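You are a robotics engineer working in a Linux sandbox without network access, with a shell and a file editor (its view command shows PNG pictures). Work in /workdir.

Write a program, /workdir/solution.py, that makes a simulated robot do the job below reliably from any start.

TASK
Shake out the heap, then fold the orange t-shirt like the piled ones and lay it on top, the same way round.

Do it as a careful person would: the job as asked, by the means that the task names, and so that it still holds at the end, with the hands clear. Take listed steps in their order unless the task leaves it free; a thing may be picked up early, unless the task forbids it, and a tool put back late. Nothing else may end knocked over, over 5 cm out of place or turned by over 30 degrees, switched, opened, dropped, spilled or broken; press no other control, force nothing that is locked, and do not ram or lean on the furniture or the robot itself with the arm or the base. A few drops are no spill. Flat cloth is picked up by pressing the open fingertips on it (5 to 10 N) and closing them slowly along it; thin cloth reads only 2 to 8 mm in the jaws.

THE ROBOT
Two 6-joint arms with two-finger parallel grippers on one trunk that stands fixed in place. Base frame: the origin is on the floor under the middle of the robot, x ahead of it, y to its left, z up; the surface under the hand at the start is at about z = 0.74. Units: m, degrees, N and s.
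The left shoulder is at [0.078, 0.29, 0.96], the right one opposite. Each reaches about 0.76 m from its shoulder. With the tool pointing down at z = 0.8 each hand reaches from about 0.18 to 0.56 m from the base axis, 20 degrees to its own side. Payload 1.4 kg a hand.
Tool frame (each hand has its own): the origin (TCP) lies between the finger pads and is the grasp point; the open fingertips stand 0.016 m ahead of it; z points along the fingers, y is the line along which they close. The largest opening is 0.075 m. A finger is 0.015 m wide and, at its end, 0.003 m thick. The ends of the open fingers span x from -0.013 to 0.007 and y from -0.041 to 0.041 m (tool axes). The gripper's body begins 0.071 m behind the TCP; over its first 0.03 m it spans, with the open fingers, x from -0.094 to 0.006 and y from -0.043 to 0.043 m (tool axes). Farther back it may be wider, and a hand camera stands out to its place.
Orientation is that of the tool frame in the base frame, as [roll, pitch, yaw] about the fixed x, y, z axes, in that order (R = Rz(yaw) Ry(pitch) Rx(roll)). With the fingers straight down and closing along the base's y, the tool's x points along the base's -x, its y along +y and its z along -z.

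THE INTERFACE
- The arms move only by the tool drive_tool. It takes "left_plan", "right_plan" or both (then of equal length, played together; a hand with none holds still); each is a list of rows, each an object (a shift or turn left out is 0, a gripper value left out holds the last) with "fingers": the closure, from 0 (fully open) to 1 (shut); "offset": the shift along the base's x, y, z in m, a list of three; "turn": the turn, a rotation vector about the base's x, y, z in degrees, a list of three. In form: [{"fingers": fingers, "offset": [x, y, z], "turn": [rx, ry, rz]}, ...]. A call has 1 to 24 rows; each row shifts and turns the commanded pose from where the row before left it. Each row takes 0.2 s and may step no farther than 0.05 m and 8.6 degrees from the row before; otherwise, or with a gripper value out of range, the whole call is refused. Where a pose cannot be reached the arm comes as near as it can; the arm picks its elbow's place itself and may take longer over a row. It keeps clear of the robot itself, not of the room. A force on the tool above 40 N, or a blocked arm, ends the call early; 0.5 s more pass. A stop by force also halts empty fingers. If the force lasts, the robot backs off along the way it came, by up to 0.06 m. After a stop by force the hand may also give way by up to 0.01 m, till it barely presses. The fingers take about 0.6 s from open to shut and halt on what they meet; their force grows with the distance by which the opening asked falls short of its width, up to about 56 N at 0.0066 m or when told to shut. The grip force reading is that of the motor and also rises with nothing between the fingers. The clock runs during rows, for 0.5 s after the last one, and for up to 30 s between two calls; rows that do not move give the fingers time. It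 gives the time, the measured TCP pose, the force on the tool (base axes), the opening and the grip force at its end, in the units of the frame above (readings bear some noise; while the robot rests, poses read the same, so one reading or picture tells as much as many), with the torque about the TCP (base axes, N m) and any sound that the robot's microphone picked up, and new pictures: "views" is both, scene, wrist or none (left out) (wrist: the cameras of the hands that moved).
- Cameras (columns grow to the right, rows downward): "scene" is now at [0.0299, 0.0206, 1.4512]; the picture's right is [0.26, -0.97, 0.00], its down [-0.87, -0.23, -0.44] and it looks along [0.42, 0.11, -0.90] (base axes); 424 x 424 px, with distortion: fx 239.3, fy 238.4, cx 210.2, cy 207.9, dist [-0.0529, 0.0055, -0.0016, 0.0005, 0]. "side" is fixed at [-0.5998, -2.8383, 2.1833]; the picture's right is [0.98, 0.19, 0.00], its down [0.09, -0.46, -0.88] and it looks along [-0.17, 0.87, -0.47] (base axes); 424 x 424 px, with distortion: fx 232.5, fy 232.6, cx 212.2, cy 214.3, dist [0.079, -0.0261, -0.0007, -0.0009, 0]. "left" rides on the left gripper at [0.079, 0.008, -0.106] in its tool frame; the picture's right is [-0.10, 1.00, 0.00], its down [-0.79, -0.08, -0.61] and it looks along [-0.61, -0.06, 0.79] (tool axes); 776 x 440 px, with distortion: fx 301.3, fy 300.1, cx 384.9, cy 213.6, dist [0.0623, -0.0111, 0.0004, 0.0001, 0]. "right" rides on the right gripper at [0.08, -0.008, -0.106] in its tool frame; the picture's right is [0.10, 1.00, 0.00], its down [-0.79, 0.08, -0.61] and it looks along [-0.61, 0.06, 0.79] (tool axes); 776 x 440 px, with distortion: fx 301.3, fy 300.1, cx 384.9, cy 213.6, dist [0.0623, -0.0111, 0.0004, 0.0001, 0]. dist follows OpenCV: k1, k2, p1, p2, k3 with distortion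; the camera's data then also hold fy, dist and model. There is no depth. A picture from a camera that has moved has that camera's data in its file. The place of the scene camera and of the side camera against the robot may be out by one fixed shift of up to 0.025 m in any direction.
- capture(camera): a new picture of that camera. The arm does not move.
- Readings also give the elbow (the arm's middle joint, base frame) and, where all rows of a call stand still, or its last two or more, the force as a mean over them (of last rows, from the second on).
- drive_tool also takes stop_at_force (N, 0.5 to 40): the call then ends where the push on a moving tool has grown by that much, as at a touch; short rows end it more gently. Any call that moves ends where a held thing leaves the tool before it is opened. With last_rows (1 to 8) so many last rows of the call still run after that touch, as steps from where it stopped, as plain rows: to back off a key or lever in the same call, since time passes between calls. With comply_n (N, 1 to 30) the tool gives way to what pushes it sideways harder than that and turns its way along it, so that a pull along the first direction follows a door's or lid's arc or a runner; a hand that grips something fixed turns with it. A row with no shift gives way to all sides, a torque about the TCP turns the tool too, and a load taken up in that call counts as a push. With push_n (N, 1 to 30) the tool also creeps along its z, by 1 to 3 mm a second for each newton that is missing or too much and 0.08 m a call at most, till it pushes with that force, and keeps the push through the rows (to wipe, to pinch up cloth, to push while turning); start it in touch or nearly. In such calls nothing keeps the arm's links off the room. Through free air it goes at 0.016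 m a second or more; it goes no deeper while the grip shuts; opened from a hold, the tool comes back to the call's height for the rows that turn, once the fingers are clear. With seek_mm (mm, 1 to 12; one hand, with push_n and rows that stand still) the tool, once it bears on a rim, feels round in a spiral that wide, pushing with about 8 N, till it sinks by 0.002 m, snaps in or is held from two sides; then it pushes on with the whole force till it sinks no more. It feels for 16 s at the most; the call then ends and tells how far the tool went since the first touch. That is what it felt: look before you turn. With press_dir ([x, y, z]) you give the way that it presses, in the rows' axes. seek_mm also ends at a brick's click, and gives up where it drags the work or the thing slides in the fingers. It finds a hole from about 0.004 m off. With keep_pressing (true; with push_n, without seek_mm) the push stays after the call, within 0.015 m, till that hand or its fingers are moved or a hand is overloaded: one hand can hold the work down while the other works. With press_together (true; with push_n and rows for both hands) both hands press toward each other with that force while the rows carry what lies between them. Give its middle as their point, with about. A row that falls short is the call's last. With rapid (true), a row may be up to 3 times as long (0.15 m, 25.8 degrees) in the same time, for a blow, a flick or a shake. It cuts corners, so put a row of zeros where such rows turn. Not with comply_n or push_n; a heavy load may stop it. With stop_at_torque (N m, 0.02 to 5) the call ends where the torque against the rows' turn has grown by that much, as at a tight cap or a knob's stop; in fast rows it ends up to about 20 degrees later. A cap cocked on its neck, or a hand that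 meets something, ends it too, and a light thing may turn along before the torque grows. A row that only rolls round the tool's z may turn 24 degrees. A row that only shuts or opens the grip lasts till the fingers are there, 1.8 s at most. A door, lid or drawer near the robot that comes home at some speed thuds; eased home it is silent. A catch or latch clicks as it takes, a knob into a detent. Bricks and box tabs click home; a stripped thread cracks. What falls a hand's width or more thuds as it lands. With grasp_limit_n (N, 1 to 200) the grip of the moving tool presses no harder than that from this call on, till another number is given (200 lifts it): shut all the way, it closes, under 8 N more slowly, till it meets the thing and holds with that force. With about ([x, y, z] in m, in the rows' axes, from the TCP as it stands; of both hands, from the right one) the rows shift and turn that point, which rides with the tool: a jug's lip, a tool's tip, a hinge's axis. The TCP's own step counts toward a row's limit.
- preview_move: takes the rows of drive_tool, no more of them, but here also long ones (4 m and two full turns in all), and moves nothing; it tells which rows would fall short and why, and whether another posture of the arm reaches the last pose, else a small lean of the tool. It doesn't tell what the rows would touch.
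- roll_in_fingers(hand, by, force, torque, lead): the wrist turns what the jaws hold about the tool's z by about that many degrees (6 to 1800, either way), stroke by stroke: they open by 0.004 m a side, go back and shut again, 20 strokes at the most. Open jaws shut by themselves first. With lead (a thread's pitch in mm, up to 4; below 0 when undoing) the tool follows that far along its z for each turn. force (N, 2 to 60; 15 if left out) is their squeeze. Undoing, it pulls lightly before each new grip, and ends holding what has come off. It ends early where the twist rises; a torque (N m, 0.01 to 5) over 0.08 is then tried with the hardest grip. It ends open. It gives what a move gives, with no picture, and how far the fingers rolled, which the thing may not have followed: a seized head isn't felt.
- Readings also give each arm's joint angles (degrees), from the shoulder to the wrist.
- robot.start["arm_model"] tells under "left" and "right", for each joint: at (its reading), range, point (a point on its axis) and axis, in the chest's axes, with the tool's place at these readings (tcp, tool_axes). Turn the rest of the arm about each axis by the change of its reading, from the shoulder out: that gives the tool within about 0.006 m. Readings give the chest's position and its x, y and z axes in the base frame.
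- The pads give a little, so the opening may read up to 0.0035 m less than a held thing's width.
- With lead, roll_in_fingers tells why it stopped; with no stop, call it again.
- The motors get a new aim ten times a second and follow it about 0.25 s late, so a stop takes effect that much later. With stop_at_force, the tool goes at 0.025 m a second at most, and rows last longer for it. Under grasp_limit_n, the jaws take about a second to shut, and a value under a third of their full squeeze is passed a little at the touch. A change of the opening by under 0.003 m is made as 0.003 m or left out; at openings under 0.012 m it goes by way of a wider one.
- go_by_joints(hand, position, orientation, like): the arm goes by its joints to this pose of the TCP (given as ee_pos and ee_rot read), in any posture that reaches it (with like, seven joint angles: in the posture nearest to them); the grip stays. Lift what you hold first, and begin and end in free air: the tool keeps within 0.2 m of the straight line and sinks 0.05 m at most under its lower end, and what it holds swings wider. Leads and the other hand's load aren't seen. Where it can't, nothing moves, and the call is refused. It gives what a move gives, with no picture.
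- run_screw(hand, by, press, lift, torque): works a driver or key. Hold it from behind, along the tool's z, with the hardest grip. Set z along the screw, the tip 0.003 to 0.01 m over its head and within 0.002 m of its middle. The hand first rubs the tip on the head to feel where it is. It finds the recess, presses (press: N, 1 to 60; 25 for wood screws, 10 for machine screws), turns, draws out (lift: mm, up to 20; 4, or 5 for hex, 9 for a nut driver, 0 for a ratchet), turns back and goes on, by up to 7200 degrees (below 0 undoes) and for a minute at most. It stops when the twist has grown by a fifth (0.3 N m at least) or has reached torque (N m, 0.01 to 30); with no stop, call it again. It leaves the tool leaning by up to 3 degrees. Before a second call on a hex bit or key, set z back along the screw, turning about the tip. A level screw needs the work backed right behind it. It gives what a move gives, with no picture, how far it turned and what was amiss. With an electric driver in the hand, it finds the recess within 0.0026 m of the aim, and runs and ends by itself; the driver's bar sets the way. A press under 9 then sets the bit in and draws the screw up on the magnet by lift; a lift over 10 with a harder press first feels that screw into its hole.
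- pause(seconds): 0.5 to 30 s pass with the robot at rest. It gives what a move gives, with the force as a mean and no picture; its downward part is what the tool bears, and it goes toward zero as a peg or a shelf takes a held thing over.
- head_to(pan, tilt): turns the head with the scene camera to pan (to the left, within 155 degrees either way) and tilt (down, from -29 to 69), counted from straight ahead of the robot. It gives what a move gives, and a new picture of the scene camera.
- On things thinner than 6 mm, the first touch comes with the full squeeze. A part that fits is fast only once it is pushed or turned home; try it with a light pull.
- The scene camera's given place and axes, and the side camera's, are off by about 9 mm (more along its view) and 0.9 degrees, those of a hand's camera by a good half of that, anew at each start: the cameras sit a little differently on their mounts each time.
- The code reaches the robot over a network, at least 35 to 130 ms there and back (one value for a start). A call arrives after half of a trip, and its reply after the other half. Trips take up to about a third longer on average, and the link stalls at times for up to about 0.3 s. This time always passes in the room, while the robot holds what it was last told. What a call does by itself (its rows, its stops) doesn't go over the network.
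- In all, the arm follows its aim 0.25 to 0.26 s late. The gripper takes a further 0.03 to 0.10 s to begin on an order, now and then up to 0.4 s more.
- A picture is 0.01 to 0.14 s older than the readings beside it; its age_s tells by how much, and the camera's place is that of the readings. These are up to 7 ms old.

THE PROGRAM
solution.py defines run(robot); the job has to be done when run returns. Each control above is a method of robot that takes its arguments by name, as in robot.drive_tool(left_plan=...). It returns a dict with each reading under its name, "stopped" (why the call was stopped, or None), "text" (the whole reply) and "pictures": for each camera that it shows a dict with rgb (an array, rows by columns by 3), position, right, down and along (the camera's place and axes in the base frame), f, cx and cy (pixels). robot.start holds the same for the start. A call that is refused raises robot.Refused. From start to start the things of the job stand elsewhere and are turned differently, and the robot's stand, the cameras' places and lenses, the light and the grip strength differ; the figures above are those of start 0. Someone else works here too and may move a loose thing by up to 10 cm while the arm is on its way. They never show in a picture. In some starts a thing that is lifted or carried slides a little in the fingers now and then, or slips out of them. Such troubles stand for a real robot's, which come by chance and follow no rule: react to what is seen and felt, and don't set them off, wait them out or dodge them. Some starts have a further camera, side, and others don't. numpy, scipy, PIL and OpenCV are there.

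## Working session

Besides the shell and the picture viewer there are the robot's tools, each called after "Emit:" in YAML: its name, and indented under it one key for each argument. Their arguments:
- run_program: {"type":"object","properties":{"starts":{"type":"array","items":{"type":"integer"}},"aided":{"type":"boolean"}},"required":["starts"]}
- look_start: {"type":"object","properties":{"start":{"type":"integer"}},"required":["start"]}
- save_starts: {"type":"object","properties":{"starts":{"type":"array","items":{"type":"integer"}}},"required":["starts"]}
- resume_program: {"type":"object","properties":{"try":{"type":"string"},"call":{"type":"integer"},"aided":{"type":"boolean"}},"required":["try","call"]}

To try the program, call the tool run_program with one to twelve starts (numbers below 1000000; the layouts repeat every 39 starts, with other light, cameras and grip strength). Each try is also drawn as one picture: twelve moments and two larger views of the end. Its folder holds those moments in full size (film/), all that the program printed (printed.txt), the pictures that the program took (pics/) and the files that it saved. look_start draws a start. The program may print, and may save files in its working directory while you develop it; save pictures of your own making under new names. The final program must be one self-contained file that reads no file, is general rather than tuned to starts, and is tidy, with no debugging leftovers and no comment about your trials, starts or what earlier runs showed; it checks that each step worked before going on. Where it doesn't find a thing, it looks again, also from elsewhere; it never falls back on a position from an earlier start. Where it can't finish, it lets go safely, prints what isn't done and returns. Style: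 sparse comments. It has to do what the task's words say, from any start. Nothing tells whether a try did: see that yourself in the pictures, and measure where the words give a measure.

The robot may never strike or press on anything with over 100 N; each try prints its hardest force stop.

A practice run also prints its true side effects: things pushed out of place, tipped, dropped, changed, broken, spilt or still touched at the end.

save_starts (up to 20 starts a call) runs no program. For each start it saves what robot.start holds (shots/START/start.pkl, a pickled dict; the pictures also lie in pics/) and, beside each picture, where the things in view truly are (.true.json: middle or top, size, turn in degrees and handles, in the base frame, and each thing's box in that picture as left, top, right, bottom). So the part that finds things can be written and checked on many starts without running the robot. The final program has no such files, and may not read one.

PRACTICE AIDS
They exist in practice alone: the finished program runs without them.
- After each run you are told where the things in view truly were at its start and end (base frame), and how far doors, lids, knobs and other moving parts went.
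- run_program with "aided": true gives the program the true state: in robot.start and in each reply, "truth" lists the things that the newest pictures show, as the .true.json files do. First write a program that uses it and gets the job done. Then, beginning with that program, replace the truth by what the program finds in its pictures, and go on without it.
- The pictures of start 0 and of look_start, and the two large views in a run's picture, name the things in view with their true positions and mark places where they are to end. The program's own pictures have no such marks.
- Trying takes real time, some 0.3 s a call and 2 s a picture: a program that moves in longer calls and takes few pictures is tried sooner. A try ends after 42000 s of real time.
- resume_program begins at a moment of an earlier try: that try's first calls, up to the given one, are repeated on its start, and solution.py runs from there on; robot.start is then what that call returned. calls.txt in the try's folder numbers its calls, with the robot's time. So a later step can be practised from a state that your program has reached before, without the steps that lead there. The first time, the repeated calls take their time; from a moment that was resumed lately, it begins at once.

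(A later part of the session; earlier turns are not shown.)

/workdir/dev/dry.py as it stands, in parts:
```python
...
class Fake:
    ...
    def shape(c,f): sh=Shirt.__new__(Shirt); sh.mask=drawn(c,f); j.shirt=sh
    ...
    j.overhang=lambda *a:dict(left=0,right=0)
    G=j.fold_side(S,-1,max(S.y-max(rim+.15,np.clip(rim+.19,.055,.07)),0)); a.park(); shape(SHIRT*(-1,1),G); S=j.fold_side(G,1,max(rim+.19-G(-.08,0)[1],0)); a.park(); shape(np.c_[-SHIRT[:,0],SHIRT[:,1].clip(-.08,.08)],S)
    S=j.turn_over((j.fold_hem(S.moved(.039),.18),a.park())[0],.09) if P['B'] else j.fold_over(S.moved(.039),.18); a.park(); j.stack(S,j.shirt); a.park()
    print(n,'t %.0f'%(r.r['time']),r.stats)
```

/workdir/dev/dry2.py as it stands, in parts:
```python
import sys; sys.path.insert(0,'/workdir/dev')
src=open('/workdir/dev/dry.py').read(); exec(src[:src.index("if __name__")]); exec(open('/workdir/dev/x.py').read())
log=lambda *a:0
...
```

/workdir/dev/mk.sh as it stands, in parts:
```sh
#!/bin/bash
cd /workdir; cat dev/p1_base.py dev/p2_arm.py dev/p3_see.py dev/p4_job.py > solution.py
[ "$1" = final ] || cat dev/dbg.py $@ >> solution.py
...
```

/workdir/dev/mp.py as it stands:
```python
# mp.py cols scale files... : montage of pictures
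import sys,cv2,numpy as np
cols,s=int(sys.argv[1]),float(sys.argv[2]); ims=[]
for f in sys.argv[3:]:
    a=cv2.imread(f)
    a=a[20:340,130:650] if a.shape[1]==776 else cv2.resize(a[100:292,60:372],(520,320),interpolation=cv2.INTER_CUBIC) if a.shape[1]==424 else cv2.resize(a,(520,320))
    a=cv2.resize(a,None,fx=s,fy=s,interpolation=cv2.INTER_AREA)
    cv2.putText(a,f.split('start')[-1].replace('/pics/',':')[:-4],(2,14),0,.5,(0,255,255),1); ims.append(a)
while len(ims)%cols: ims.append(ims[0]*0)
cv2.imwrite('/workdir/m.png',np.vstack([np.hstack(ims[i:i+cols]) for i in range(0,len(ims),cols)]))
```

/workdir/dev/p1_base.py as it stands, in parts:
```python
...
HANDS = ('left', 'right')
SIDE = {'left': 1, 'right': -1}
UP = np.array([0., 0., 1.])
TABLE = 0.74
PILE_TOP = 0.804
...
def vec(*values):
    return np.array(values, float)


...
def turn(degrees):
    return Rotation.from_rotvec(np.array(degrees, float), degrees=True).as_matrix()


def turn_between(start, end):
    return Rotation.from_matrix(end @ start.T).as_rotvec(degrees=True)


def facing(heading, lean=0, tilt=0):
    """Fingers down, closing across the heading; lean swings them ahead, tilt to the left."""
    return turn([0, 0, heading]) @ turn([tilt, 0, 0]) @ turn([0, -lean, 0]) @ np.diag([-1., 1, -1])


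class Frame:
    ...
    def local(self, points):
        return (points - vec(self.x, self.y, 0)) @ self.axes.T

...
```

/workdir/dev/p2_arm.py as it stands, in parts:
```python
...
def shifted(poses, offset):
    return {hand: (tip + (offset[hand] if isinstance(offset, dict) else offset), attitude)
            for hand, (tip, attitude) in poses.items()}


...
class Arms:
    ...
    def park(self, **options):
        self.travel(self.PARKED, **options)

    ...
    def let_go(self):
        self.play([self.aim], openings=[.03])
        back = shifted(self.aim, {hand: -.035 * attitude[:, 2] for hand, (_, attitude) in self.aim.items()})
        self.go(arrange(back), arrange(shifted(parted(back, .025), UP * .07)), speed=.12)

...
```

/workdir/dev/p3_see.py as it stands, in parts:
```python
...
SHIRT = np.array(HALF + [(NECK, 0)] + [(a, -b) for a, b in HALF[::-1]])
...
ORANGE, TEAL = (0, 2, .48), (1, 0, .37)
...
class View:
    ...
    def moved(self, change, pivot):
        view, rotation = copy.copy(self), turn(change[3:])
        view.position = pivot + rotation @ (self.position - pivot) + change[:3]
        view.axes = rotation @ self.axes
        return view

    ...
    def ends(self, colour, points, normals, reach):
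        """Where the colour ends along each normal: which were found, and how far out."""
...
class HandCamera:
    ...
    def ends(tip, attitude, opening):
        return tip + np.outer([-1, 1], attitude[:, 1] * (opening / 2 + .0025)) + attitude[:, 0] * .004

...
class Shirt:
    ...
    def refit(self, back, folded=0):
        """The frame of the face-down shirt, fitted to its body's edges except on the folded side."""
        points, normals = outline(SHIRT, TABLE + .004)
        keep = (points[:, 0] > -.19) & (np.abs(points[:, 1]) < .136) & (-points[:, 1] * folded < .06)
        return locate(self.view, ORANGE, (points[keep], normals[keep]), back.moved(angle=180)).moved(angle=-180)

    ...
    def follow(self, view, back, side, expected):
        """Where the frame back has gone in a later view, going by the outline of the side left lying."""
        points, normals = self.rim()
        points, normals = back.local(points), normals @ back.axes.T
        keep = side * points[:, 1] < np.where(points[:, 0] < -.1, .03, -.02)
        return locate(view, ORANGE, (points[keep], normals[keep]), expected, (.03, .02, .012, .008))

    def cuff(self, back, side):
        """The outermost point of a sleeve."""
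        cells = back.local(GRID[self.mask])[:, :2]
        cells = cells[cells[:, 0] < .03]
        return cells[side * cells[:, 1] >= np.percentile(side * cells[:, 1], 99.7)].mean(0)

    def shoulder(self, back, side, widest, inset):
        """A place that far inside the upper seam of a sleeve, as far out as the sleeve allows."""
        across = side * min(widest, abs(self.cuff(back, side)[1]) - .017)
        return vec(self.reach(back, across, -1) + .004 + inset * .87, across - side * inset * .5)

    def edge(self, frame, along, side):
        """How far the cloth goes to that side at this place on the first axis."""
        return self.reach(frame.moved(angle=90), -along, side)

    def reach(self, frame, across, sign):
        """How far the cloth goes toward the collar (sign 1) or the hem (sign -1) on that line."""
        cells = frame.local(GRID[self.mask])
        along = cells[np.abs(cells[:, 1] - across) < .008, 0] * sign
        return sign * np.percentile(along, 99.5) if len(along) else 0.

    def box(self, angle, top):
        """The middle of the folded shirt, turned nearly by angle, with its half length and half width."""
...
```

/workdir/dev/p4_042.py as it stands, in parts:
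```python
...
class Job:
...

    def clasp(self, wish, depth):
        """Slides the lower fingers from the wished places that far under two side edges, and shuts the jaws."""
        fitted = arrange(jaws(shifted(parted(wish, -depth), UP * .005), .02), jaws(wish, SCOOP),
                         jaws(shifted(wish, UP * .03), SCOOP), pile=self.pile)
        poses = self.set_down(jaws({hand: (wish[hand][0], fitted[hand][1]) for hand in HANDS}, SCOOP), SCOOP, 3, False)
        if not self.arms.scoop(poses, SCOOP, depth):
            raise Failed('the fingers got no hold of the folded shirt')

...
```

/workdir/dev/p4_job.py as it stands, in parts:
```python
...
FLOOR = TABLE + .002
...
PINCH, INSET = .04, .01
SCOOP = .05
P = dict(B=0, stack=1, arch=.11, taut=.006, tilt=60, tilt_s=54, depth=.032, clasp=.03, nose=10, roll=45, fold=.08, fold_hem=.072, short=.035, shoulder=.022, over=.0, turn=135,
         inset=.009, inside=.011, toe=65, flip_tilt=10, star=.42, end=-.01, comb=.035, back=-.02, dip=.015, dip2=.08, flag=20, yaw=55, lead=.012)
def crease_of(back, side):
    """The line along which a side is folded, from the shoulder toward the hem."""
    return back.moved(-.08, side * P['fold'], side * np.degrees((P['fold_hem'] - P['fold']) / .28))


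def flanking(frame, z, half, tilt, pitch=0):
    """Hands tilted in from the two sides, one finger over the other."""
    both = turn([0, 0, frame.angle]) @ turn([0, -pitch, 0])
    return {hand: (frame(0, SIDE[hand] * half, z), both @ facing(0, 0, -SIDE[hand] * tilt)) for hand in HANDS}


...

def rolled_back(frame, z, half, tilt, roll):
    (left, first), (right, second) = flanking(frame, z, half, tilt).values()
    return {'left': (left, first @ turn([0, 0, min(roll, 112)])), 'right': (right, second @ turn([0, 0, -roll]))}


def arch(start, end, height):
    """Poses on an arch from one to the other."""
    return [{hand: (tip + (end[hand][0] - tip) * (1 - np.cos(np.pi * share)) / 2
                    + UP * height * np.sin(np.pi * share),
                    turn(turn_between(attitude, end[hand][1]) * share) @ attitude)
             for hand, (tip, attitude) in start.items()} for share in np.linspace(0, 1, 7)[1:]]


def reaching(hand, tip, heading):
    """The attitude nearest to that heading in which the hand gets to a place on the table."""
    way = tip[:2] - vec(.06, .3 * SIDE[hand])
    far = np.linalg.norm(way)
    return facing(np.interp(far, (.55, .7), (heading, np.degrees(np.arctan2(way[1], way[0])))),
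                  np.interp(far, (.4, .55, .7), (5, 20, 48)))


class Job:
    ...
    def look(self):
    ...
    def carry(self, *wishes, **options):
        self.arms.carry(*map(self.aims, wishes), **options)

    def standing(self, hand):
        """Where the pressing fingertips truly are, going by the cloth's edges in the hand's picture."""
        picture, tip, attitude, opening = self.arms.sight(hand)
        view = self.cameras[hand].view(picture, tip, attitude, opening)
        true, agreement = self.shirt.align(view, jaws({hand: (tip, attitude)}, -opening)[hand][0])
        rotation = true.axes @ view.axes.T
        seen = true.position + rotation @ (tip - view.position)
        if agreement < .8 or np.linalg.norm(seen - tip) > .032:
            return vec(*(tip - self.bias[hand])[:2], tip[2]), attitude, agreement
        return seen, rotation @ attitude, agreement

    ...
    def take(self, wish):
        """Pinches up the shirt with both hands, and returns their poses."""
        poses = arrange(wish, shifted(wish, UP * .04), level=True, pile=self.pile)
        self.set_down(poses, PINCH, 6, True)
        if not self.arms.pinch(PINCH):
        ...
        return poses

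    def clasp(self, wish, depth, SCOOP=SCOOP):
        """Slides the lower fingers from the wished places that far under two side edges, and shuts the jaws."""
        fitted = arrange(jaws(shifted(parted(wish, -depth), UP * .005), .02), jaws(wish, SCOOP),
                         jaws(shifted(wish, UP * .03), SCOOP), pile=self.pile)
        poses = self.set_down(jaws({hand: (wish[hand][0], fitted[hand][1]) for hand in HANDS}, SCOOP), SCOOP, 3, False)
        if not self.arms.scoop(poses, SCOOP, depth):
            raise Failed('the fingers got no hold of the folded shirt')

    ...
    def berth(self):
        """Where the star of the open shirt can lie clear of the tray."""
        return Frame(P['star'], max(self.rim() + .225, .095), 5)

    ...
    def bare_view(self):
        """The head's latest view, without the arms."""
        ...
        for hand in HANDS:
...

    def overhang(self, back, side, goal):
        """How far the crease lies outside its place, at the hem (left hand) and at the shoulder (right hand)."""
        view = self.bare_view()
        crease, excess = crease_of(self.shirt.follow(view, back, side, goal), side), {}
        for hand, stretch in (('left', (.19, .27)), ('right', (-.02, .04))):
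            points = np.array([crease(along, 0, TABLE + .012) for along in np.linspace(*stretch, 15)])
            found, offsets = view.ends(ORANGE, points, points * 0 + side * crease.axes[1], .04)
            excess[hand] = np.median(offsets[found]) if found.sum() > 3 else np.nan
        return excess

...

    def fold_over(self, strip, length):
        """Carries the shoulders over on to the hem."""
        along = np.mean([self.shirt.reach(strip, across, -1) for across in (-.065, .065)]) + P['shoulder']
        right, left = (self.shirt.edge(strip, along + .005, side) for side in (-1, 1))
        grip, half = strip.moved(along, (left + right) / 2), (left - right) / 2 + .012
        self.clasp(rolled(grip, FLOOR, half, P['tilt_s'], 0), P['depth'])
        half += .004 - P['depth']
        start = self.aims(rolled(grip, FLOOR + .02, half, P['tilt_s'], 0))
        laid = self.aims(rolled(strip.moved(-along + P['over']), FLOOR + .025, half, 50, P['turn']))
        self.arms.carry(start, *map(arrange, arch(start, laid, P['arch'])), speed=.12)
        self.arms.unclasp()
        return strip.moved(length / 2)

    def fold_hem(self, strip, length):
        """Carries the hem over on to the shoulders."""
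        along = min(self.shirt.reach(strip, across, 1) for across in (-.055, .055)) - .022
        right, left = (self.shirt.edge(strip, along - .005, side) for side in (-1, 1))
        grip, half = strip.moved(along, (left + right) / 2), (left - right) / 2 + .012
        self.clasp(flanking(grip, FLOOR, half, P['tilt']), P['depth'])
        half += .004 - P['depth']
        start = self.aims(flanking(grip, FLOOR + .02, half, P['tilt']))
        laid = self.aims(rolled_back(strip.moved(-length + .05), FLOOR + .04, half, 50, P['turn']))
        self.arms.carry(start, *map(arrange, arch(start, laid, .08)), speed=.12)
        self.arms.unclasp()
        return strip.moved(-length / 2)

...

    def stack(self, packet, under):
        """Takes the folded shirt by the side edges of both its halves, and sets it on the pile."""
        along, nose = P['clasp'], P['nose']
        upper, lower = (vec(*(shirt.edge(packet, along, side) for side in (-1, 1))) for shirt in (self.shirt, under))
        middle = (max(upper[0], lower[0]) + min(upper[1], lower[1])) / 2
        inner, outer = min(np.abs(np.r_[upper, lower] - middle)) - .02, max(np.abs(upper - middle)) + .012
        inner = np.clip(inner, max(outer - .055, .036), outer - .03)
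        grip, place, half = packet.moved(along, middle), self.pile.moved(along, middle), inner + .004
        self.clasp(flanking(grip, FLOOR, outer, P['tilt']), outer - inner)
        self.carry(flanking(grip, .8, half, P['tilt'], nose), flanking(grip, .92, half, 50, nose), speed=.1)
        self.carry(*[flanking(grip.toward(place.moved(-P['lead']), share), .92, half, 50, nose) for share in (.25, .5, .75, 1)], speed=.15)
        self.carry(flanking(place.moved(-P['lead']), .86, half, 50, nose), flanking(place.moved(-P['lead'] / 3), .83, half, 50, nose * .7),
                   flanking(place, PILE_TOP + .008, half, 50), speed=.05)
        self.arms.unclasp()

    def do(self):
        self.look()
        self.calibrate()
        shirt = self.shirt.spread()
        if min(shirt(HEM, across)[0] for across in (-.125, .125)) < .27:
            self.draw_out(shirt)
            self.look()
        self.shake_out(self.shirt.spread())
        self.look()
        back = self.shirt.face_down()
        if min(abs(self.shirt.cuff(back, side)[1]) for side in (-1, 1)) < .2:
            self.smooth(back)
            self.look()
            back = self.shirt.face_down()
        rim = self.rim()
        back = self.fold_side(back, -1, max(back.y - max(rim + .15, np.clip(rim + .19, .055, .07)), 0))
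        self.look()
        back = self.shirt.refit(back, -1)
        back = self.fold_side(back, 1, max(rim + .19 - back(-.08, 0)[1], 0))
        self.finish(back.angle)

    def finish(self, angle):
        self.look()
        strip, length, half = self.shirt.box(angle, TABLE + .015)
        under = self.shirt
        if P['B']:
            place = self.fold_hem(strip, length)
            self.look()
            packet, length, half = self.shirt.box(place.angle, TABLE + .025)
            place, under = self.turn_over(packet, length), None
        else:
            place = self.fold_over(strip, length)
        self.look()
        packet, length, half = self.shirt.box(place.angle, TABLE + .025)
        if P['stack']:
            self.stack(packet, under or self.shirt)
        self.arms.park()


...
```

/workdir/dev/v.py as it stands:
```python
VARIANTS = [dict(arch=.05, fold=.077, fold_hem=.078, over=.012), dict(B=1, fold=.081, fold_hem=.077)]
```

```bash
cd /workdir; python3 dev/ga.py runs/043_start{1,2,5,7,9}; for s in 10 44 46 49 41; do echo == $s; grep -v " T c" runs/043_start$s/log.txt | tail -n 9 | cut -c1-200 | sed 's/set_down>set_down/sd/; s/finish>//'; done
```

```text
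== 10
037 fold_side>take>sd>press t=100/629 | l [ 0.618 -0.046  0.74 ] e[ 30 -18  49] F[-2  1  7] g0.0398 | r [ 0.395 -0.11   0.745] e[21 14 18] F[0 0 8] g0.0400
       stand left off [-6. 22.  2.] rot(tool) [-0.5 -0.9 -1.6] slope -0.4 agree 0.84 at [ 0.612 -0.023] cpu 0.1
       stand right off [0. 0. 0.] rot(tool) [0. 0. 0.] slope 1.8 agree 0.33 at [ 0.395 -0.11 ] cpu 0.1
038 fold_side>take>sd t=101/645 | l [ 0.62  -0.068  0.761] e[ 3 -3  4] F[-6  4  1] g0.0398 | r [ 0.384 -0.127  0.76 ] e[-1  1 -3] F[ 1  2 -3] g0.0402
039 fold_side>take>sd>press t=106/683 | l [ 0.622 -0.069  0.74 ] e[ 32 -21  53] F[-2  1  6] g0.0398 | r [ 0.393 -0.121  0.75 ] e[21 11 20] F[1 2 7] g0.0400
       stand left off [-6. 22.  0.] rot(tool) [0. 0. 0.] slope 0.8 agree 0.60 at [ 0.616 -0.047] cpu 0.1
       stand right off [0. 0. 0.] rot(tool) [0. 0. 0.] slope 0.0 agree 0.71 at [ 0.393 -0.121] cpu 0.1
040 fold_side>take>pinch         t=109/720 | l [ 0.625 -0.067  0.74 ] e[ 35 -19  54] F[0 0 7] g0.0006 | r [ 0.39  -0.119  0.746] e[19 13 15] F[0 0 6] g0.0022
041 fold_side>carry>carry        t=114/791 | l [ 0.615 -0.02   0.752] e[ -2   2 -10] F[-1  1 -1] g0.0004 | r [0.376 0.04  0.769] e[1 4 7] F[ 0 -1  1] g0.0022
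== 44
039 fold_side>take>sd>press t=99/625 | l [ 0.608 -0.025  0.74 ] e[ 31 -19  49] F[-2  1  7] g0.0400 | r [ 0.38  -0.09   0.742] e[12 10 16] F[1 0 9] g0.0403
       stand left off [ 17. -13.   3.] rot(tool) [-0.8 -4.6  1.6] slope 0.3 agree 0.83 at [ 0.625 -0.038] cpu 0.1
       stand right off [-7. -3.  0.] rot(tool) [2.7 6.5 3.4] slope 1.1 agree 0.86 at [ 0.373 -0.092] cpu 0.1
040 fold_side>take>sd t=100/637 | l [ 0.594 -0.016  0.746] e[ -2   1 -10] F[ 8 -5 -3] g0.0400 | r [ 0.373 -0.089  0.75 ] e[-6 -3 -9] F[-1 -1 -1] g0.0403
041 fold_side>take>sd>press t=105/676 | l [ 0.599 -0.018  0.74 ] e[ 30 -18  47] F[ 0 -1  7] g0.0400 | r [ 0.379 -0.086  0.742] e[11  9 15] F[3 1 8] g0.0403
       stand left off [17. 12.  3.] rot(tool) [ 0.1 -2.9  0.9] slope -1.2 agree 0.82 at [ 0.616 -0.006] cpu 0.1
       stand right off [-3. -0.  1.] rot(tool) [ 0.4  0.9 -0.5] slope 2.1 agree 1.00 at [ 0.376 -0.086] cpu 0.1
042 fold_side>take>pinch         t=107/707 | l [ 0.6   -0.018  0.739] e[ 31 -17  47] F[-5  4  8] g0.0026 | r [ 0.379 -0.086  0.741] e[10  8 14] F[0 1 6] g0.0006
043 fold_side>carry>carry        t=113/782 | l [ 0.598 -0.015  0.758] e[ 0  1 -1] F[ 3 -2 -1] g0.0022 | r [0.372 0.025 0.767] e[4 3 6] F[2 3 0] g0.0000
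== 46
       wish {'left': [0.618, 0.148], 'right': [0.631, -0.009]}
057 fold_hem>clasp>sd>travel t=161/1206 | l [0.615 0.178 0.875] e[0 5 1] F[-11  -1   0] g0.0300 | r [ 0.631 -0.035  0.88 ] e[-1 -1  6] F[-9 -1  2] g0.0302
058 fold_hem>clasp>sd t=162/1206 | l [0.618 0.151 0.801] e[0 3 7] F[1 1 1] g0.0500 | r [ 0.626 -0.009  0.797] e[-5  0  4] F[-4 -2  3] g0.0502
059 fold_hem>clasp>sd>press t=166/1210 | l [0.617 0.151 0.76 ] e[ 5  0 16] F[-1  1  3] g0.0498 | r [ 0.627 -0.01   0.766] e[ 5  4 27] F[1 0 4] g0.0500
       stand left off [0. 0. 0.] rot(tool) [0. 0. 0.] slope -49.3 agree 0.65 at [0.617 0.151] cpu 0.1
       stand right off [-1. -0. -2.] rot(tool) [ 0.8 -1.6 -1.8] slope 48.8 agree 0.82 at [ 0.627 -0.01 ] cpu 0.1
060 fold_hem>clasp>scoop  t=167/1211 | l [0.618 0.151 0.762] e[1 3 1] F[-3  0  1] g0.0500 | r [ 0.63  -0.009  0.771] e[-2 -1  4] F[-4 -1  1] g0.0502
061 fold_hem>clasp>scoop  t=168/1225 | l [0.62  0.118 0.763] e[0 2 1] F[4 1 0] g0.0500 | r [0.626 0.022 0.773] e[-4 -2  7] F[-6 -3  2] g0.0502
062 fold_hem>clasp>scoop  t=170/1246 | l [0.621 0.125 0.749] e[ 2 -2  4] F[-6 -1  3] g0.0025 | r [0.629 0.017 0.76 ] e[ 0  3 12] F[0 0 2] g0.0000
== 49
       wish {'left': [0.613, 0.142], 'right': [0.621, -0.003]}
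065 fold_hem>clasp>sd>travel t=174/1247 | l [0.613 0.164 0.877] e[ 1 -3  3] F[-1  0  1] g0.0300 | r [ 0.623 -0.031  0.876] e[ 1 -2  2] F[-5 -1  1] g0.0296
066 fold_hem>clasp>sd t=176/1248 | l [0.616 0.14  0.796] e[ 2 -1  3] F[-4  1  3] g0.0499 | r [ 0.621 -0.003  0.802] e[1 0 9] F[-5 -2  2] g0.0499
067 fold_hem>clasp>sd>press t=179/1251 | l [0.613 0.141 0.762] e[ 5 -4 17] F[-3  1  4] g0.0499 | r [ 0.622 -0.006  0.765] e[ 9  3 25] F[-2 -1  4] g0.0495
       stand left off [0. 0. 0.] rot(tool) [0. 0. 0.] slope -49.1 agree 0.70 at [0.613 0.141] cpu 0.1
       stand right off [0. 0. 0.] rot(tool) [0. 0. 0.] slope 49.5 agree 0.60 at [ 0.622 -0.006] cpu 0.1
068 fold_hem>clasp>scoop  t=180/1252 | l [0.614 0.141 0.762] e[ 1 -1  0] F[-5 -1  1] g0.0499 | r [ 0.622 -0.005  0.767] e[ 0 -2  1] F[-3 -2  0] g0.0499
069 fold_hem>clasp>scoop  t=182/1265 | l [0.614 0.109 0.763] e[ 0 -1 -1] F[-1  0  0] g0.0499 | r [0.623 0.027 0.774] e[ 3 -2  8] F[0 0 0] g0.0499
070 fold_hem>clasp>scoop  t=184/1288 | l [0.616 0.113 0.754] e[ 2 -7  8] F[-5 -2  2] g0.0027 | r [0.623 0.022 0.76 ] e[ 4  2 12] F[1 0 2] g0.0000
== 41
       wish {'left': [0.619, 0.204], 'right': [0.668, 0.031]}
078 stack>clasp>sd>travel t=218/1598 | l [0.611 0.231 0.879] e[-1  3  6] F[3 2 1] g0.0300 | r [0.674 0.007 0.876] e[-1  0  2] F[-3 -1  2] g0.0304
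079 stack>clasp>sd t=219/1599 | l [0.62  0.205 0.806] e[ 1  1 12] F[-6  0  3] g0.0498 | r [0.664 0.03  0.793] e[-4 -1  0] F[-8 -3  3] g0.0504
080 stack>clasp>sd>press t=223/1620 | l [0.621 0.205 0.772] e[ 7 -1 27] F[-1  1  5] g0.0496 | r [0.667 0.031 0.763] e[ 9  6 29] F[-3 -1  5] g0.0501
       stand left off [0. 0. 0.] rot(tool) [0. 0. 0.] slope -49.7 agree 0.26 at [0.621 0.205] cpu 0.1
       stand right off [0. 0. 0.] rot(tool) [0. 0. 0.] slope 49.6 agree 0.43 at [0.667 0.031] cpu 0.1
081 stack>clasp>scoop     t=224/1626 | l [0.62  0.203 0.774] e[-2  1  1] F[-2  0  0] g0.0498 | r [0.668 0.03  0.765] e[ 0 -1  1] F[2 1 0] g0.0503
082 stack>clasp>scoop     t=226/1643 | l [0.628 0.174 0.778] e[-2  2  6] F[-3  0  2] g0.0498 | r [0.662 0.061 0.772] e[ 2 -1  7] F[-6 -3  0] g0.0504
083 stack>clasp>scoop     t=228/1666 | l [0.628 0.179 0.764] e[ 1 -2  9] F[-4 -2  3] g0.0062 | r [0.661 0.054 0.756] e[2 2 8] F[0 0 1] g0.0000
```

View /workdir/m.png

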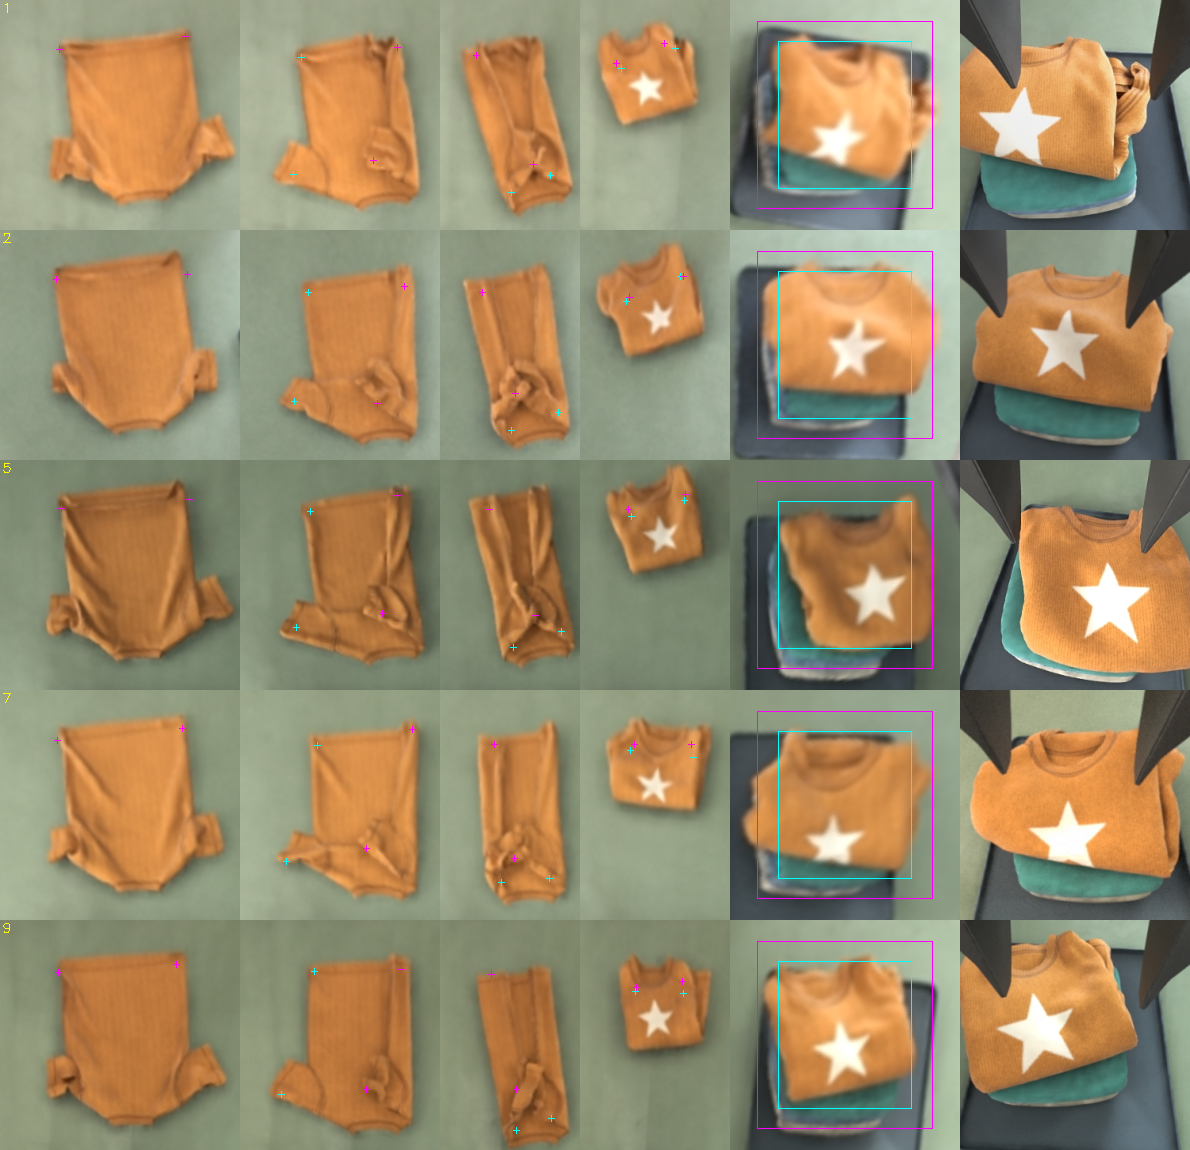

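```bash
cd /workdir && python3 dev/sv.py t "(-3,-2,-1)[0],-2,-1" 3 runs/043_start{40,41,48}; grep -v " T c" runs/043_start9/log.txt | grep -A40 "stack>clasp>scoop" | head -14 | cut -c1-200 | sed 's/set_down>set_down/sd/; s/finish>//';  grep " T c" runs/043_start9/log.txt | tail -7 | grep -o "pile ([^)]*)"
```

```text
077 stack>clasp>scoop     t=206/1467 | l [0.562 0.166 0.768] e[2 0 0] F[ 6  2 -2] g0.0499 | r [ 0.564 -0.026  0.774] e[ 1 -1  1] F[7 0 0] g0.0495
078 stack>clasp>scoop     t=209/1491 | l [0.567 0.119 0.768] e[ 6  7 -1] F[ 7  3 -2] g0.0499 | r [0.561 0.028 0.776] e[-1 -1  5] F[-5 -2  2] g0.0497
079 stack>clasp>scoop     t=211/1532 | l [0.567 0.12  0.758] e[ 5 -2  7] F[0 0 2] g0.0051 | r [0.563 0.023 0.762] e[0 4 8] F[-3 -1  3] g0.0077
080 stack>carry>carry     t=214/1582 | l [0.562 0.121 0.91 ] e[ -2  -9 -10] F[ 0 -2 -2] g0.0048 | r [0.558 0.02  0.913] e[-6 10 -7] F[ 4  3 -2] g0.0077
081 stack>carry>carry     t=218/1647 | l [ 0.418 -0.245  0.922] e[-3 -2  2] F[-6  5 -1] g0.0048 | r [ 0.39  -0.352  0.923] e[-2  8  3] F[-3  5 -1] g0.0077
082 stack>carry>carry     t=221/1700 | l [ 0.432 -0.253  0.824] e[ 0 -7 12] F[-6  5  2] g0.0048 | r [ 0.404 -0.36   0.816] e[0 3 4] F[-4  4  1] g0.0077
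083 stack>unclasp         t=222/1712 | l [ 0.433 -0.254  0.825] e[ 1 -3  5] F[-8  8  2] g0.0301 | r [ 0.404 -0.357  0.818] e[-1 -1 -2] F[ 3 -4 -2] g0.0297
084 stack>unclasp         t=224/1729 | l [ 0.442 -0.214  0.822] e[  0  -2 -11] F[ 2 -2 -1] g0.0301 | r [ 0.393 -0.392  0.833] e[-2  3  2] F[-1  2  1] g0.0297
085 stack>unclasp         t=226/1744 | l [ 0.444 -0.203  0.917] e[  0   0 -16] F[-1  0 -3] g0.0301 | r [ 0.392 -0.406  0.926] e[-1 -1 -6] F[ 3 -2  0] g0.0297
086 park>travel           t=230/1752 | l [0.253 0.521 0.959] e[ 3  1 -1] F[3 1 2] g0.0301 | r [ 0.201 -0.58   0.975] e[ 1  0 -5] F[ 2 -6  1] g0.0297
087 _run_code>closeup>travel     t=233/1754 | r [ 0.359 -0.301  0.921] e[-1 -1  1] F[ 3 -1  2] g0.0746
088 _run_code>closeup>travel     t=236/1757 | r [ 0.333 -0.395  0.886] e[-3  1 -4] F[ 3 -1 -1] g0.0746
089 closeup>park>travel          t=240/1759 | l [0.253 0.52  0.959] e[ 3  0 -1] F[1 1 1] g0.0301 | r [ 0.2   -0.578  0.979] e[ 0  2 -1] F[-1  2 -1] g0.0746
pile (0.389 -0.307 -14.0)
pile (0.389 -0.307 -14.0)
pile (0.389 -0.307 -14.0)
pile (0.389 -0.307 -14.0)
pile (0.398 -0.286 -8.0)
pile (0.398 -0.286 -8.0)
pile (0.398 -0.286 -8.0)
```

View /workdir/m.png

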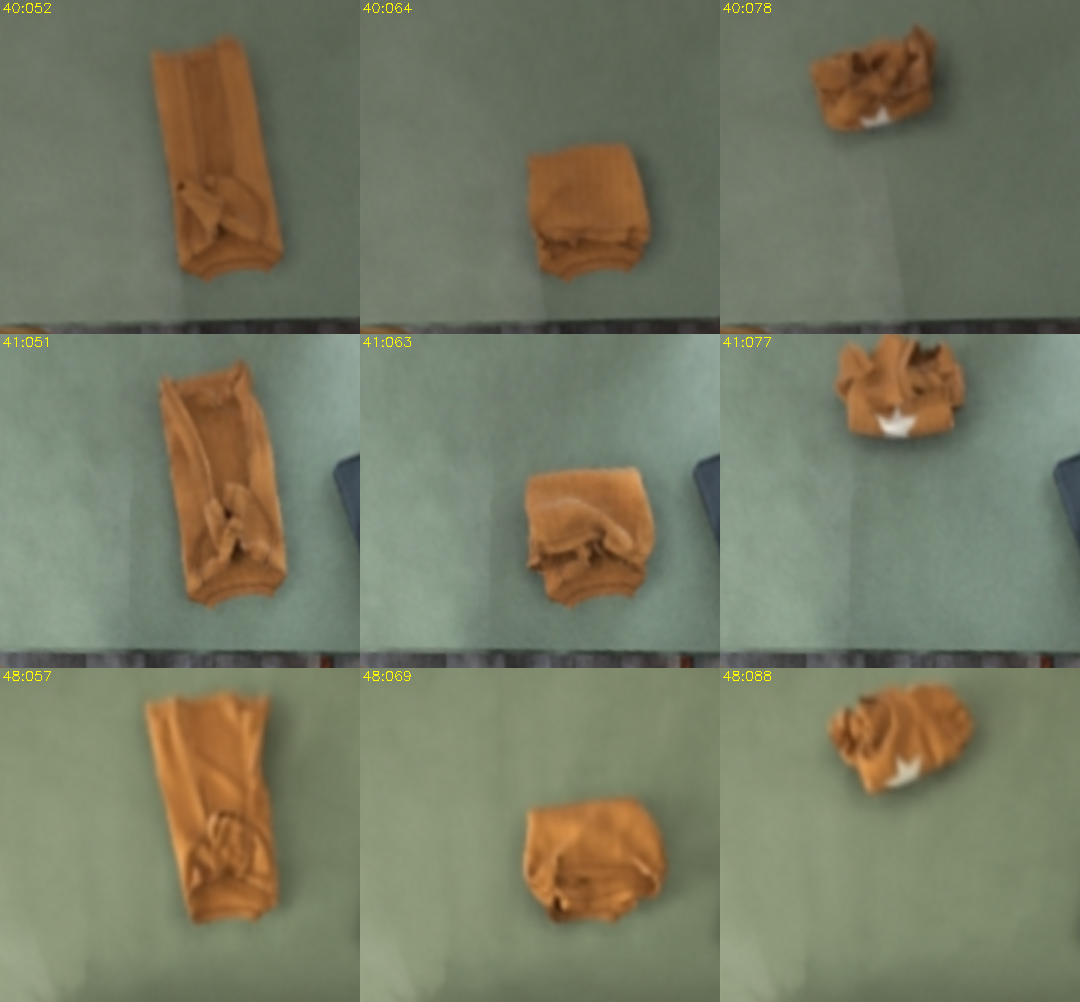

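```bash
cd /workdir && R=runs/042_start; python3 dev/mp.py 3 .75 ${R}3/pics/{103,105,106}_left.png ${R}3/pics/{103,105,106}_right.png; cp m.png /tmp/m1.png; ls runs/043_start10/al*; python3 dev/mp.py 3 .75 runs/043_start10/al{05,07,09}.jpg runs/043_start44/al{05,07,09}.jpg; python3 -c "
import cv2,numpy as np
a=cv2.imread('/tmp/m1.png');b=cv2.imread('m.png');cv2.imwrite('m.png',np.vstack([a,b]))"; grep stand runs/043_start10/log.txt | cut -c1-110;  grep stand runs/043_start44/log.txt | cut -c1-110
```

```text
runs/043_start10/al01.jpg
runs/043_start10/al02.jpg
runs/043_start10/al03.jpg
runs/043_start10/al04.jpg
runs/043_start10/al05.jpg
runs/043_start10/al06.jpg
runs/043_start10/al07.jpg
runs/043_start10/al08.jpg
       stand left off [-0. -2.  3.] rot(tool) [ 1.6 -0.5 -2.4] slope -2.0 agree 1.00 at [0.289 0.262] cpu 0.1
       stand right off [-6.  2. -1.] rot(tool) [-1.6 -1.4  3.6] slope 1.8 agree 1.00 at [0.296 0.022] cpu 0.1
       stand left off [2. 0. 2.] rot(tool) [ 1.  -0.4 -2. ] slope 0.3 agree 1.00 at [0.292 0.266] cpu 0.1
       stand right off [-6.  5. -2.] rot(tool) [-1.  -1.4  4.1] slope -0.2 agree 1.00 at [0.301 0.017] cpu 0.1
       stand left off [-6. 22.  2.] rot(tool) [-0.5 -0.9 -1.6] slope -0.4 agree 0.84 at [ 0.612 -0.023] cpu 0.
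       stand right off [0. 0. 0.] rot(tool) [0. 0. 0.] slope 1.8 agree 0.33 at [ 0.395 -0.11 ] cpu 0.1
       stand left off [-6. 22.  0.] rot(tool) [0. 0. 0.] slope 0.8 agree 0.60 at [ 0.616 -0.047] cpu 0.1
       stand right off [0. 0. 0.] rot(tool) [0. 0. 0.] slope 0.0 agree 0.71 at [ 0.393 -0.121] cpu 0.1
       stand left off [2. 0. 3.] rot(tool) [ 1.2 -2.1 -0. ] slope -1.2 agree 1.00 at [0.292 0.189] cpu 0.1
       stand right off [ 8. 17.  0.] rot(tool) [ 0.3 -1.1 -3.6] slope -0.2 agree 1.00 at [ 0.305 -0.043] cpu 0
       stand left off [3. 0. 3.] rot(tool) [ 0.9 -1.8  0.2] slope -0.1 agree 1.00 at [0.293 0.187] cpu 0.1
       stand right off [11. 21.  1.] rot(tool) [ 0.4 -1.  -3.5] slope -0.3 agree 1.00 at [ 0.299 -0.058] cpu 0
       stand left off [10. -9.  3.] rot(tool) [-1.2 -5.   1.3] slope 1.9 agree 0.83 at [ 0.628 -0.041] cpu 0.1
       stand right off [-7. -1.  3.] rot(tool) [3.5 5.  0.8] slope -3.8 agree 1.00 at [ 0.366 -0.088] cpu 0.1
       stand left off [ 17. -13.   3.] rot(tool) [-0.8 -4.6  1.6] slope 0.3 agree 0.83 at [ 0.625 -0.038] cpu 
       stand right off [-7. -3.  0.] rot(tool) [2.7 6.5 3.4] slope 1.1 agree 0.86 at [ 0.373 -0.092] cpu 0.1
       stand left off [17. 12.  3.] rot(tool) [ 0.1 -2.9  0.9] slope -1.2 agree 0.82 at [ 0.616 -0.006] cpu 0.
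       stand right off [-3. -0.  1.] rot(tool) [ 0.4  0.9 -0.5] slope 2.1 agree 1.00 at [ 0.376 -0.086] cpu 0.[ WARN:0@0.011] global loadsave.cpp:275 findDecoder imread_('runs/043_start10/al09.jpg'): can't open/read file: check file path/integrity
Traceback (most recent call last):
  File "/workdir/dev/mp.py", line 6, in <module>
    a=a[20:340,130:650] if a.shape[1]==776 else cv2.resize(a[100:292,60:372],(520,320),interpolation=cv2.INTER_CUBIC) if a.shape[1]==424 else cv2.resize(a,(520,320))
                           ^^^^^^^
AttributeError: 'NoneType' object has no attribute 'shape'
```

View /workdir/m.png

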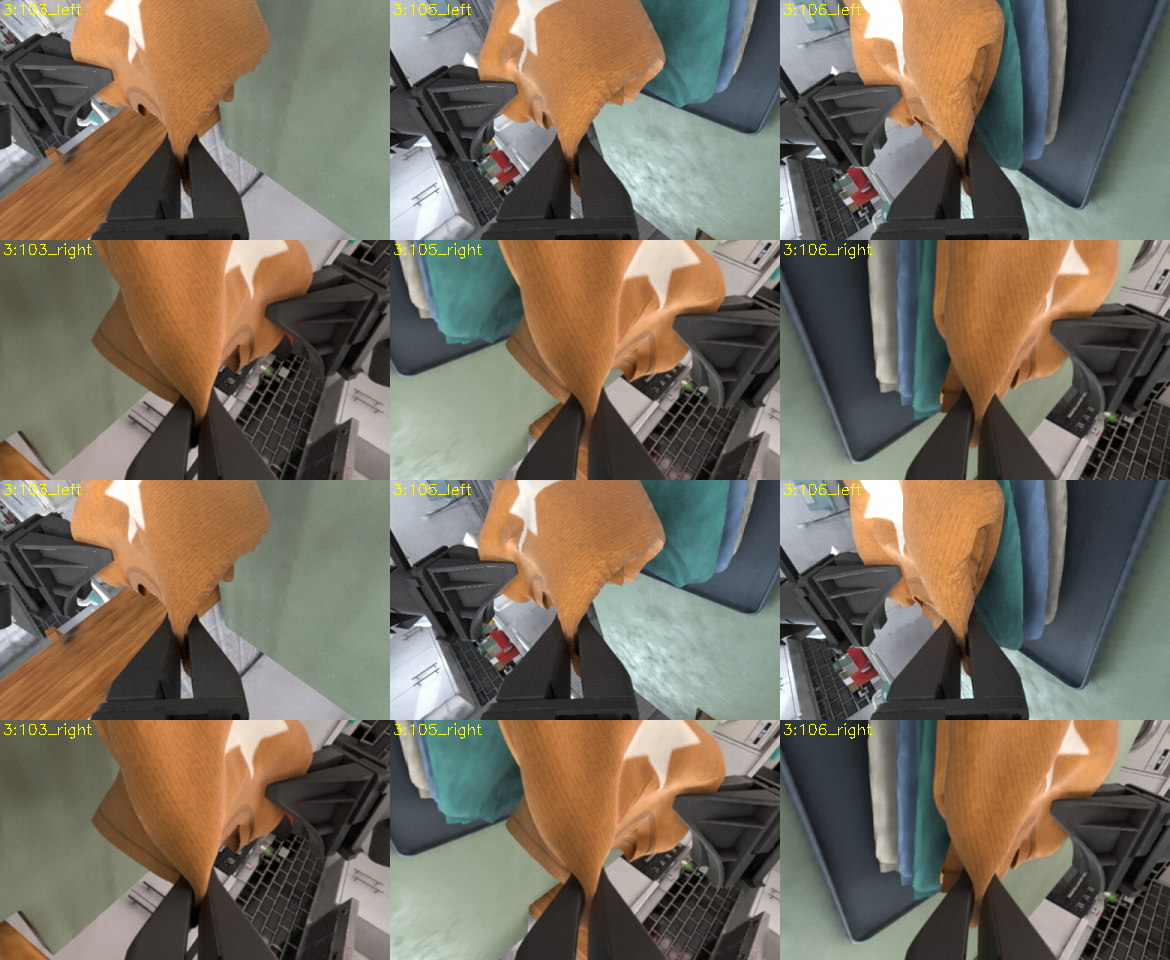

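```bash
cd /workdir && python3 dev/mp.py 3 .75 runs/043_start10/al{05,07,06}.jpg runs/043_start44/al{05,07,09}.jpg
```

```text
(no output)
```

View /workdir/m.png

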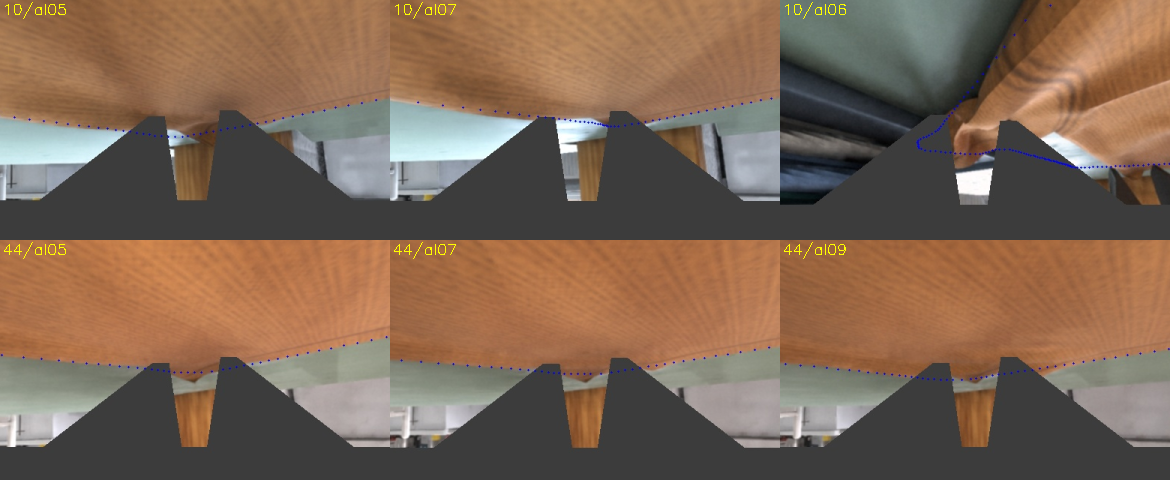

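```bash
cd /workdir && cp dev/p4_job.py dev/p4_043.py && python3 - <<'E'
p='dev/p4_job.py'; s=open(p).read()
a=s.index("    def overhang(self"); b=s.index("    def fold_over(self")
s=s[:a]+'''    def fold_sleeves(self, back):
        """Pinches both cuffs and lays the sleeves on the back."""
        spots = {hand: self.shirt.cuff(back, SIDE[hand]) + (P['cuff_along'], -SIDE[hand] * .012) for hand in HANDS}
        held = self.take({hand: (back(*spot, FLOOR), reaching(hand, back(*spot), back.angle))
                          for hand, spot in spots.items()})

        def holding(share, height):
            return {hand: (back(along + share * P['cuff_down'], across + share * (SIDE[hand] * P['cuff_in'] - across), FLOOR + height),
                           turn(turn_between(held[hand][1], facing(back.angle, 0, SIDE[hand] * 10)) * share) @ held[hand][1])
                    for hand, (along, across) in spots.items()}

        self.carry(shifted(held, UP * .012), holding(0, .025), holding(.25, .05), holding(.6, .065), holding(.85, .045),
                   holding(1, .02), speed=.1)
        self.arms.let_go()

    def overhang(self, back, side, goal):
        """How far the crease lies outside its place, at the hem and at the shoulder."""
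        view = self.bare_view()
        crease, excess = crease_of(self.shirt.follow(view, back, side, goal), side), []
        for stretch in ((.19, .27), (-.01, .07)):
            points = np.array([crease(along, 0, TABLE + .012) for along in np.linspace(*stretch, 15)])
            found, offsets = view.ends(ORANGE, points, points * 0 + side * crease.axes[1], .04)
            excess.append(np.median(offsets[found]) if found.sum() > 3 else np.nan)
        return dict(zip(HANDS[::side], excess))

    def fold_side(self, back, side, shift):
        """Draws the shirt outward by shift at the hem and the shoulder, and lays that side over the back."""
        alongs = self.shirt.reach(back, side * .11, 1) - .02, P['along']
        spots = {hand: vec(along, self.shirt.edge(back, along, side) - side * INSET)
                 for hand, along in zip(HANDS[::side], alongs)}
        held = self.take({hand: (back(*spots[hand], FLOOR), reaching(hand, back(*spots[hand]), back.angle))
                          for hand in HANDS})
        goal = back.moved(0, side * shift)
        crease = crease_of(goal, side)
        places = {hand: crease.local(goal(*spots[hand]))[:2] * vec(1, side) for hand in HANDS}
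        lengths = {hand: radius - P['short'] for hand, (_, radius) in places.items()}

        def holding(out, up, share):
            poses = {}
            for hand, (along, radius) in places.items():
                radius = np.interp(out, (-1, 1), (lengths[hand], radius))
                poses[hand] = (crease(along, side * out * radius, FLOOR + .02 + up * radius + .008 * share * (along < .1)),
                               turn(crease.axes[0] * side * P['roll'] * share) @ held[hand][1])
            return poses

        self.carry(shifted(held, UP * .012), holding(1, 0, 0), holding(.6, .35, .15), holding(0, .65, .55),
                   holding(-.5, .4, .9), holding(-1, 0, 1), speed=.1, views='scene')
        for _ in range(3):
            excess = {hand: np.nan_to_num(value) for hand, value in self.overhang(back, side, goal).items()}
            if max(excess.values()) < .004:
                break
            for hand in HANDS:
                lengths[hand] = min(lengths[hand] + np.clip(1.8 * excess[hand], -.008, .04), .08)
            self.carry(holding(-1, 0, 1), speed=.05, views='scene')
        self.arms.let_go()
        return goal

'''+s[b:]
a=s.index("    def fold_hem(self"); b=s.index("    def stack(self")
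s=s[:a]+s[b:]
a=s.index("def rolled_back"); b=s.index("def arch")
s=s[:a]+s[b:]
a=s.index("        if P['B']:"); b=s.index("        self.look()\n        packet, length, half = self.shirt.box(place.angle, TABLE + .025)\n        if P['stack']")
s=s[:a]+"        place = self.fold_over(strip, length)\n"+s[b:]
s=s.replace("under or self.shirt","under").replace("def clasp(self, wish, depth, SCOOP=SCOOP):","def clasp(self, wish, depth):")
s=s.replace('''        rim = self.rim()
        back = self.fold_side(back, -1, max(back.y - max(rim + .15, np.clip(rim + .19, .055, .07)), 0))
''','''        self.fold_sleeves(back)
        self.look()
        back = self.shirt.refit(back)
        rim = self.rim()
        back = self.fold_side(back, -1, max(back.y - max(rim + .19, .08), 0))
''')
s=s.replace("back = self.fold_side(back, 1, max(rim + .19 - back(-.08, 0)[1], 0))","back = self.fold_side(back, 1, max(rim + .18 - back(-.08, 0)[1], 0))")
s=s.replace("max(self.rim() + .225, .095), 5)","max(self.rim() + .245, .09), 3)")
s=s.replace("P = dict(B=0, ","P = dict(cuff_along=.01, cuff_down=0, cuff_in=.085, along=-.05, ")
# height bias always from the touch
s=s.replace("return vec(*(tip - self.bias[hand])[:2], tip[2]), attitude, agreement","return vec(*(tip - self.bias[hand])[:2], seen[2]), attitude, agreement")
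s=s.replace("flanking(place, PILE_TOP + .008, half, 50), speed=.05)","flanking(place, PILE_TOP + .016, half, 50), speed=.05)")
open(p,'w').write(s)
p='dev/dry.py'; s=open(p).read()
a=s.index("    G=j.fold_side"); b=s.index("    print(n,")
s=s[:a]+'''    j.fold_sleeves(S); a.park(); body=np.c_[-SHIRT[:,0],SHIRT[:,1].clip(-.138,.138)]; shape(body,S)
    G=j.fold_side(S,-1,max(S.y-max(rim+.19,.08),0)); a.park(); shape(body,G); S=j.fold_side(G,1,max(rim+.18-G(-.08,0)[1],0)); a.park(); shape(np.c_[-SHIRT[:,0],SHIRT[:,1].clip(-.08,.08)],S)
    S=j.fold_over(S.moved(.039),.18); a.park(); j.stack(S,j.shirt); a.park()
'''+s[b:]
open(p,'w').write(s)
E
grep -n "def refit" -A6 dev/p3_see.py; echo "VARIANTS = [dict(fold=.075, fold_hem=.078, over=.008), dict(fold=.072, fold_hem=.076, over=.008, along=-.065, cuff_in=.075, cuff_down=.015)]" > dev/v.py; python3 dev/dry.py 1 2 7 8 9 10 12 16 44 2>&1 | tail -20
```

```text
236:    def refit(self, back, folded=0):
237-        """The frame of the face-down shirt, fitted to its body's edges except on the folded side."""
238-        points, normals = outline(SHIRT, TABLE + .004)
239-        keep = (points[:, 0] > -.19) & (np.abs(points[:, 1]) < .136) & (-points[:, 1] * folded < .06)
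240-        return locate(self.view, ORANGE, (points[keep], normals[keep]), back.moved(angle=180)).moved(angle=-180)
241-
242-    def rim(self):
1 t 164 {}
2 t 164 {}
7 t 181 {}
8 t 169 {}
9 t 182 {}
10 t 182 {}
12 t 187 {}
16 t 184 {}
44 t 180 {}
```

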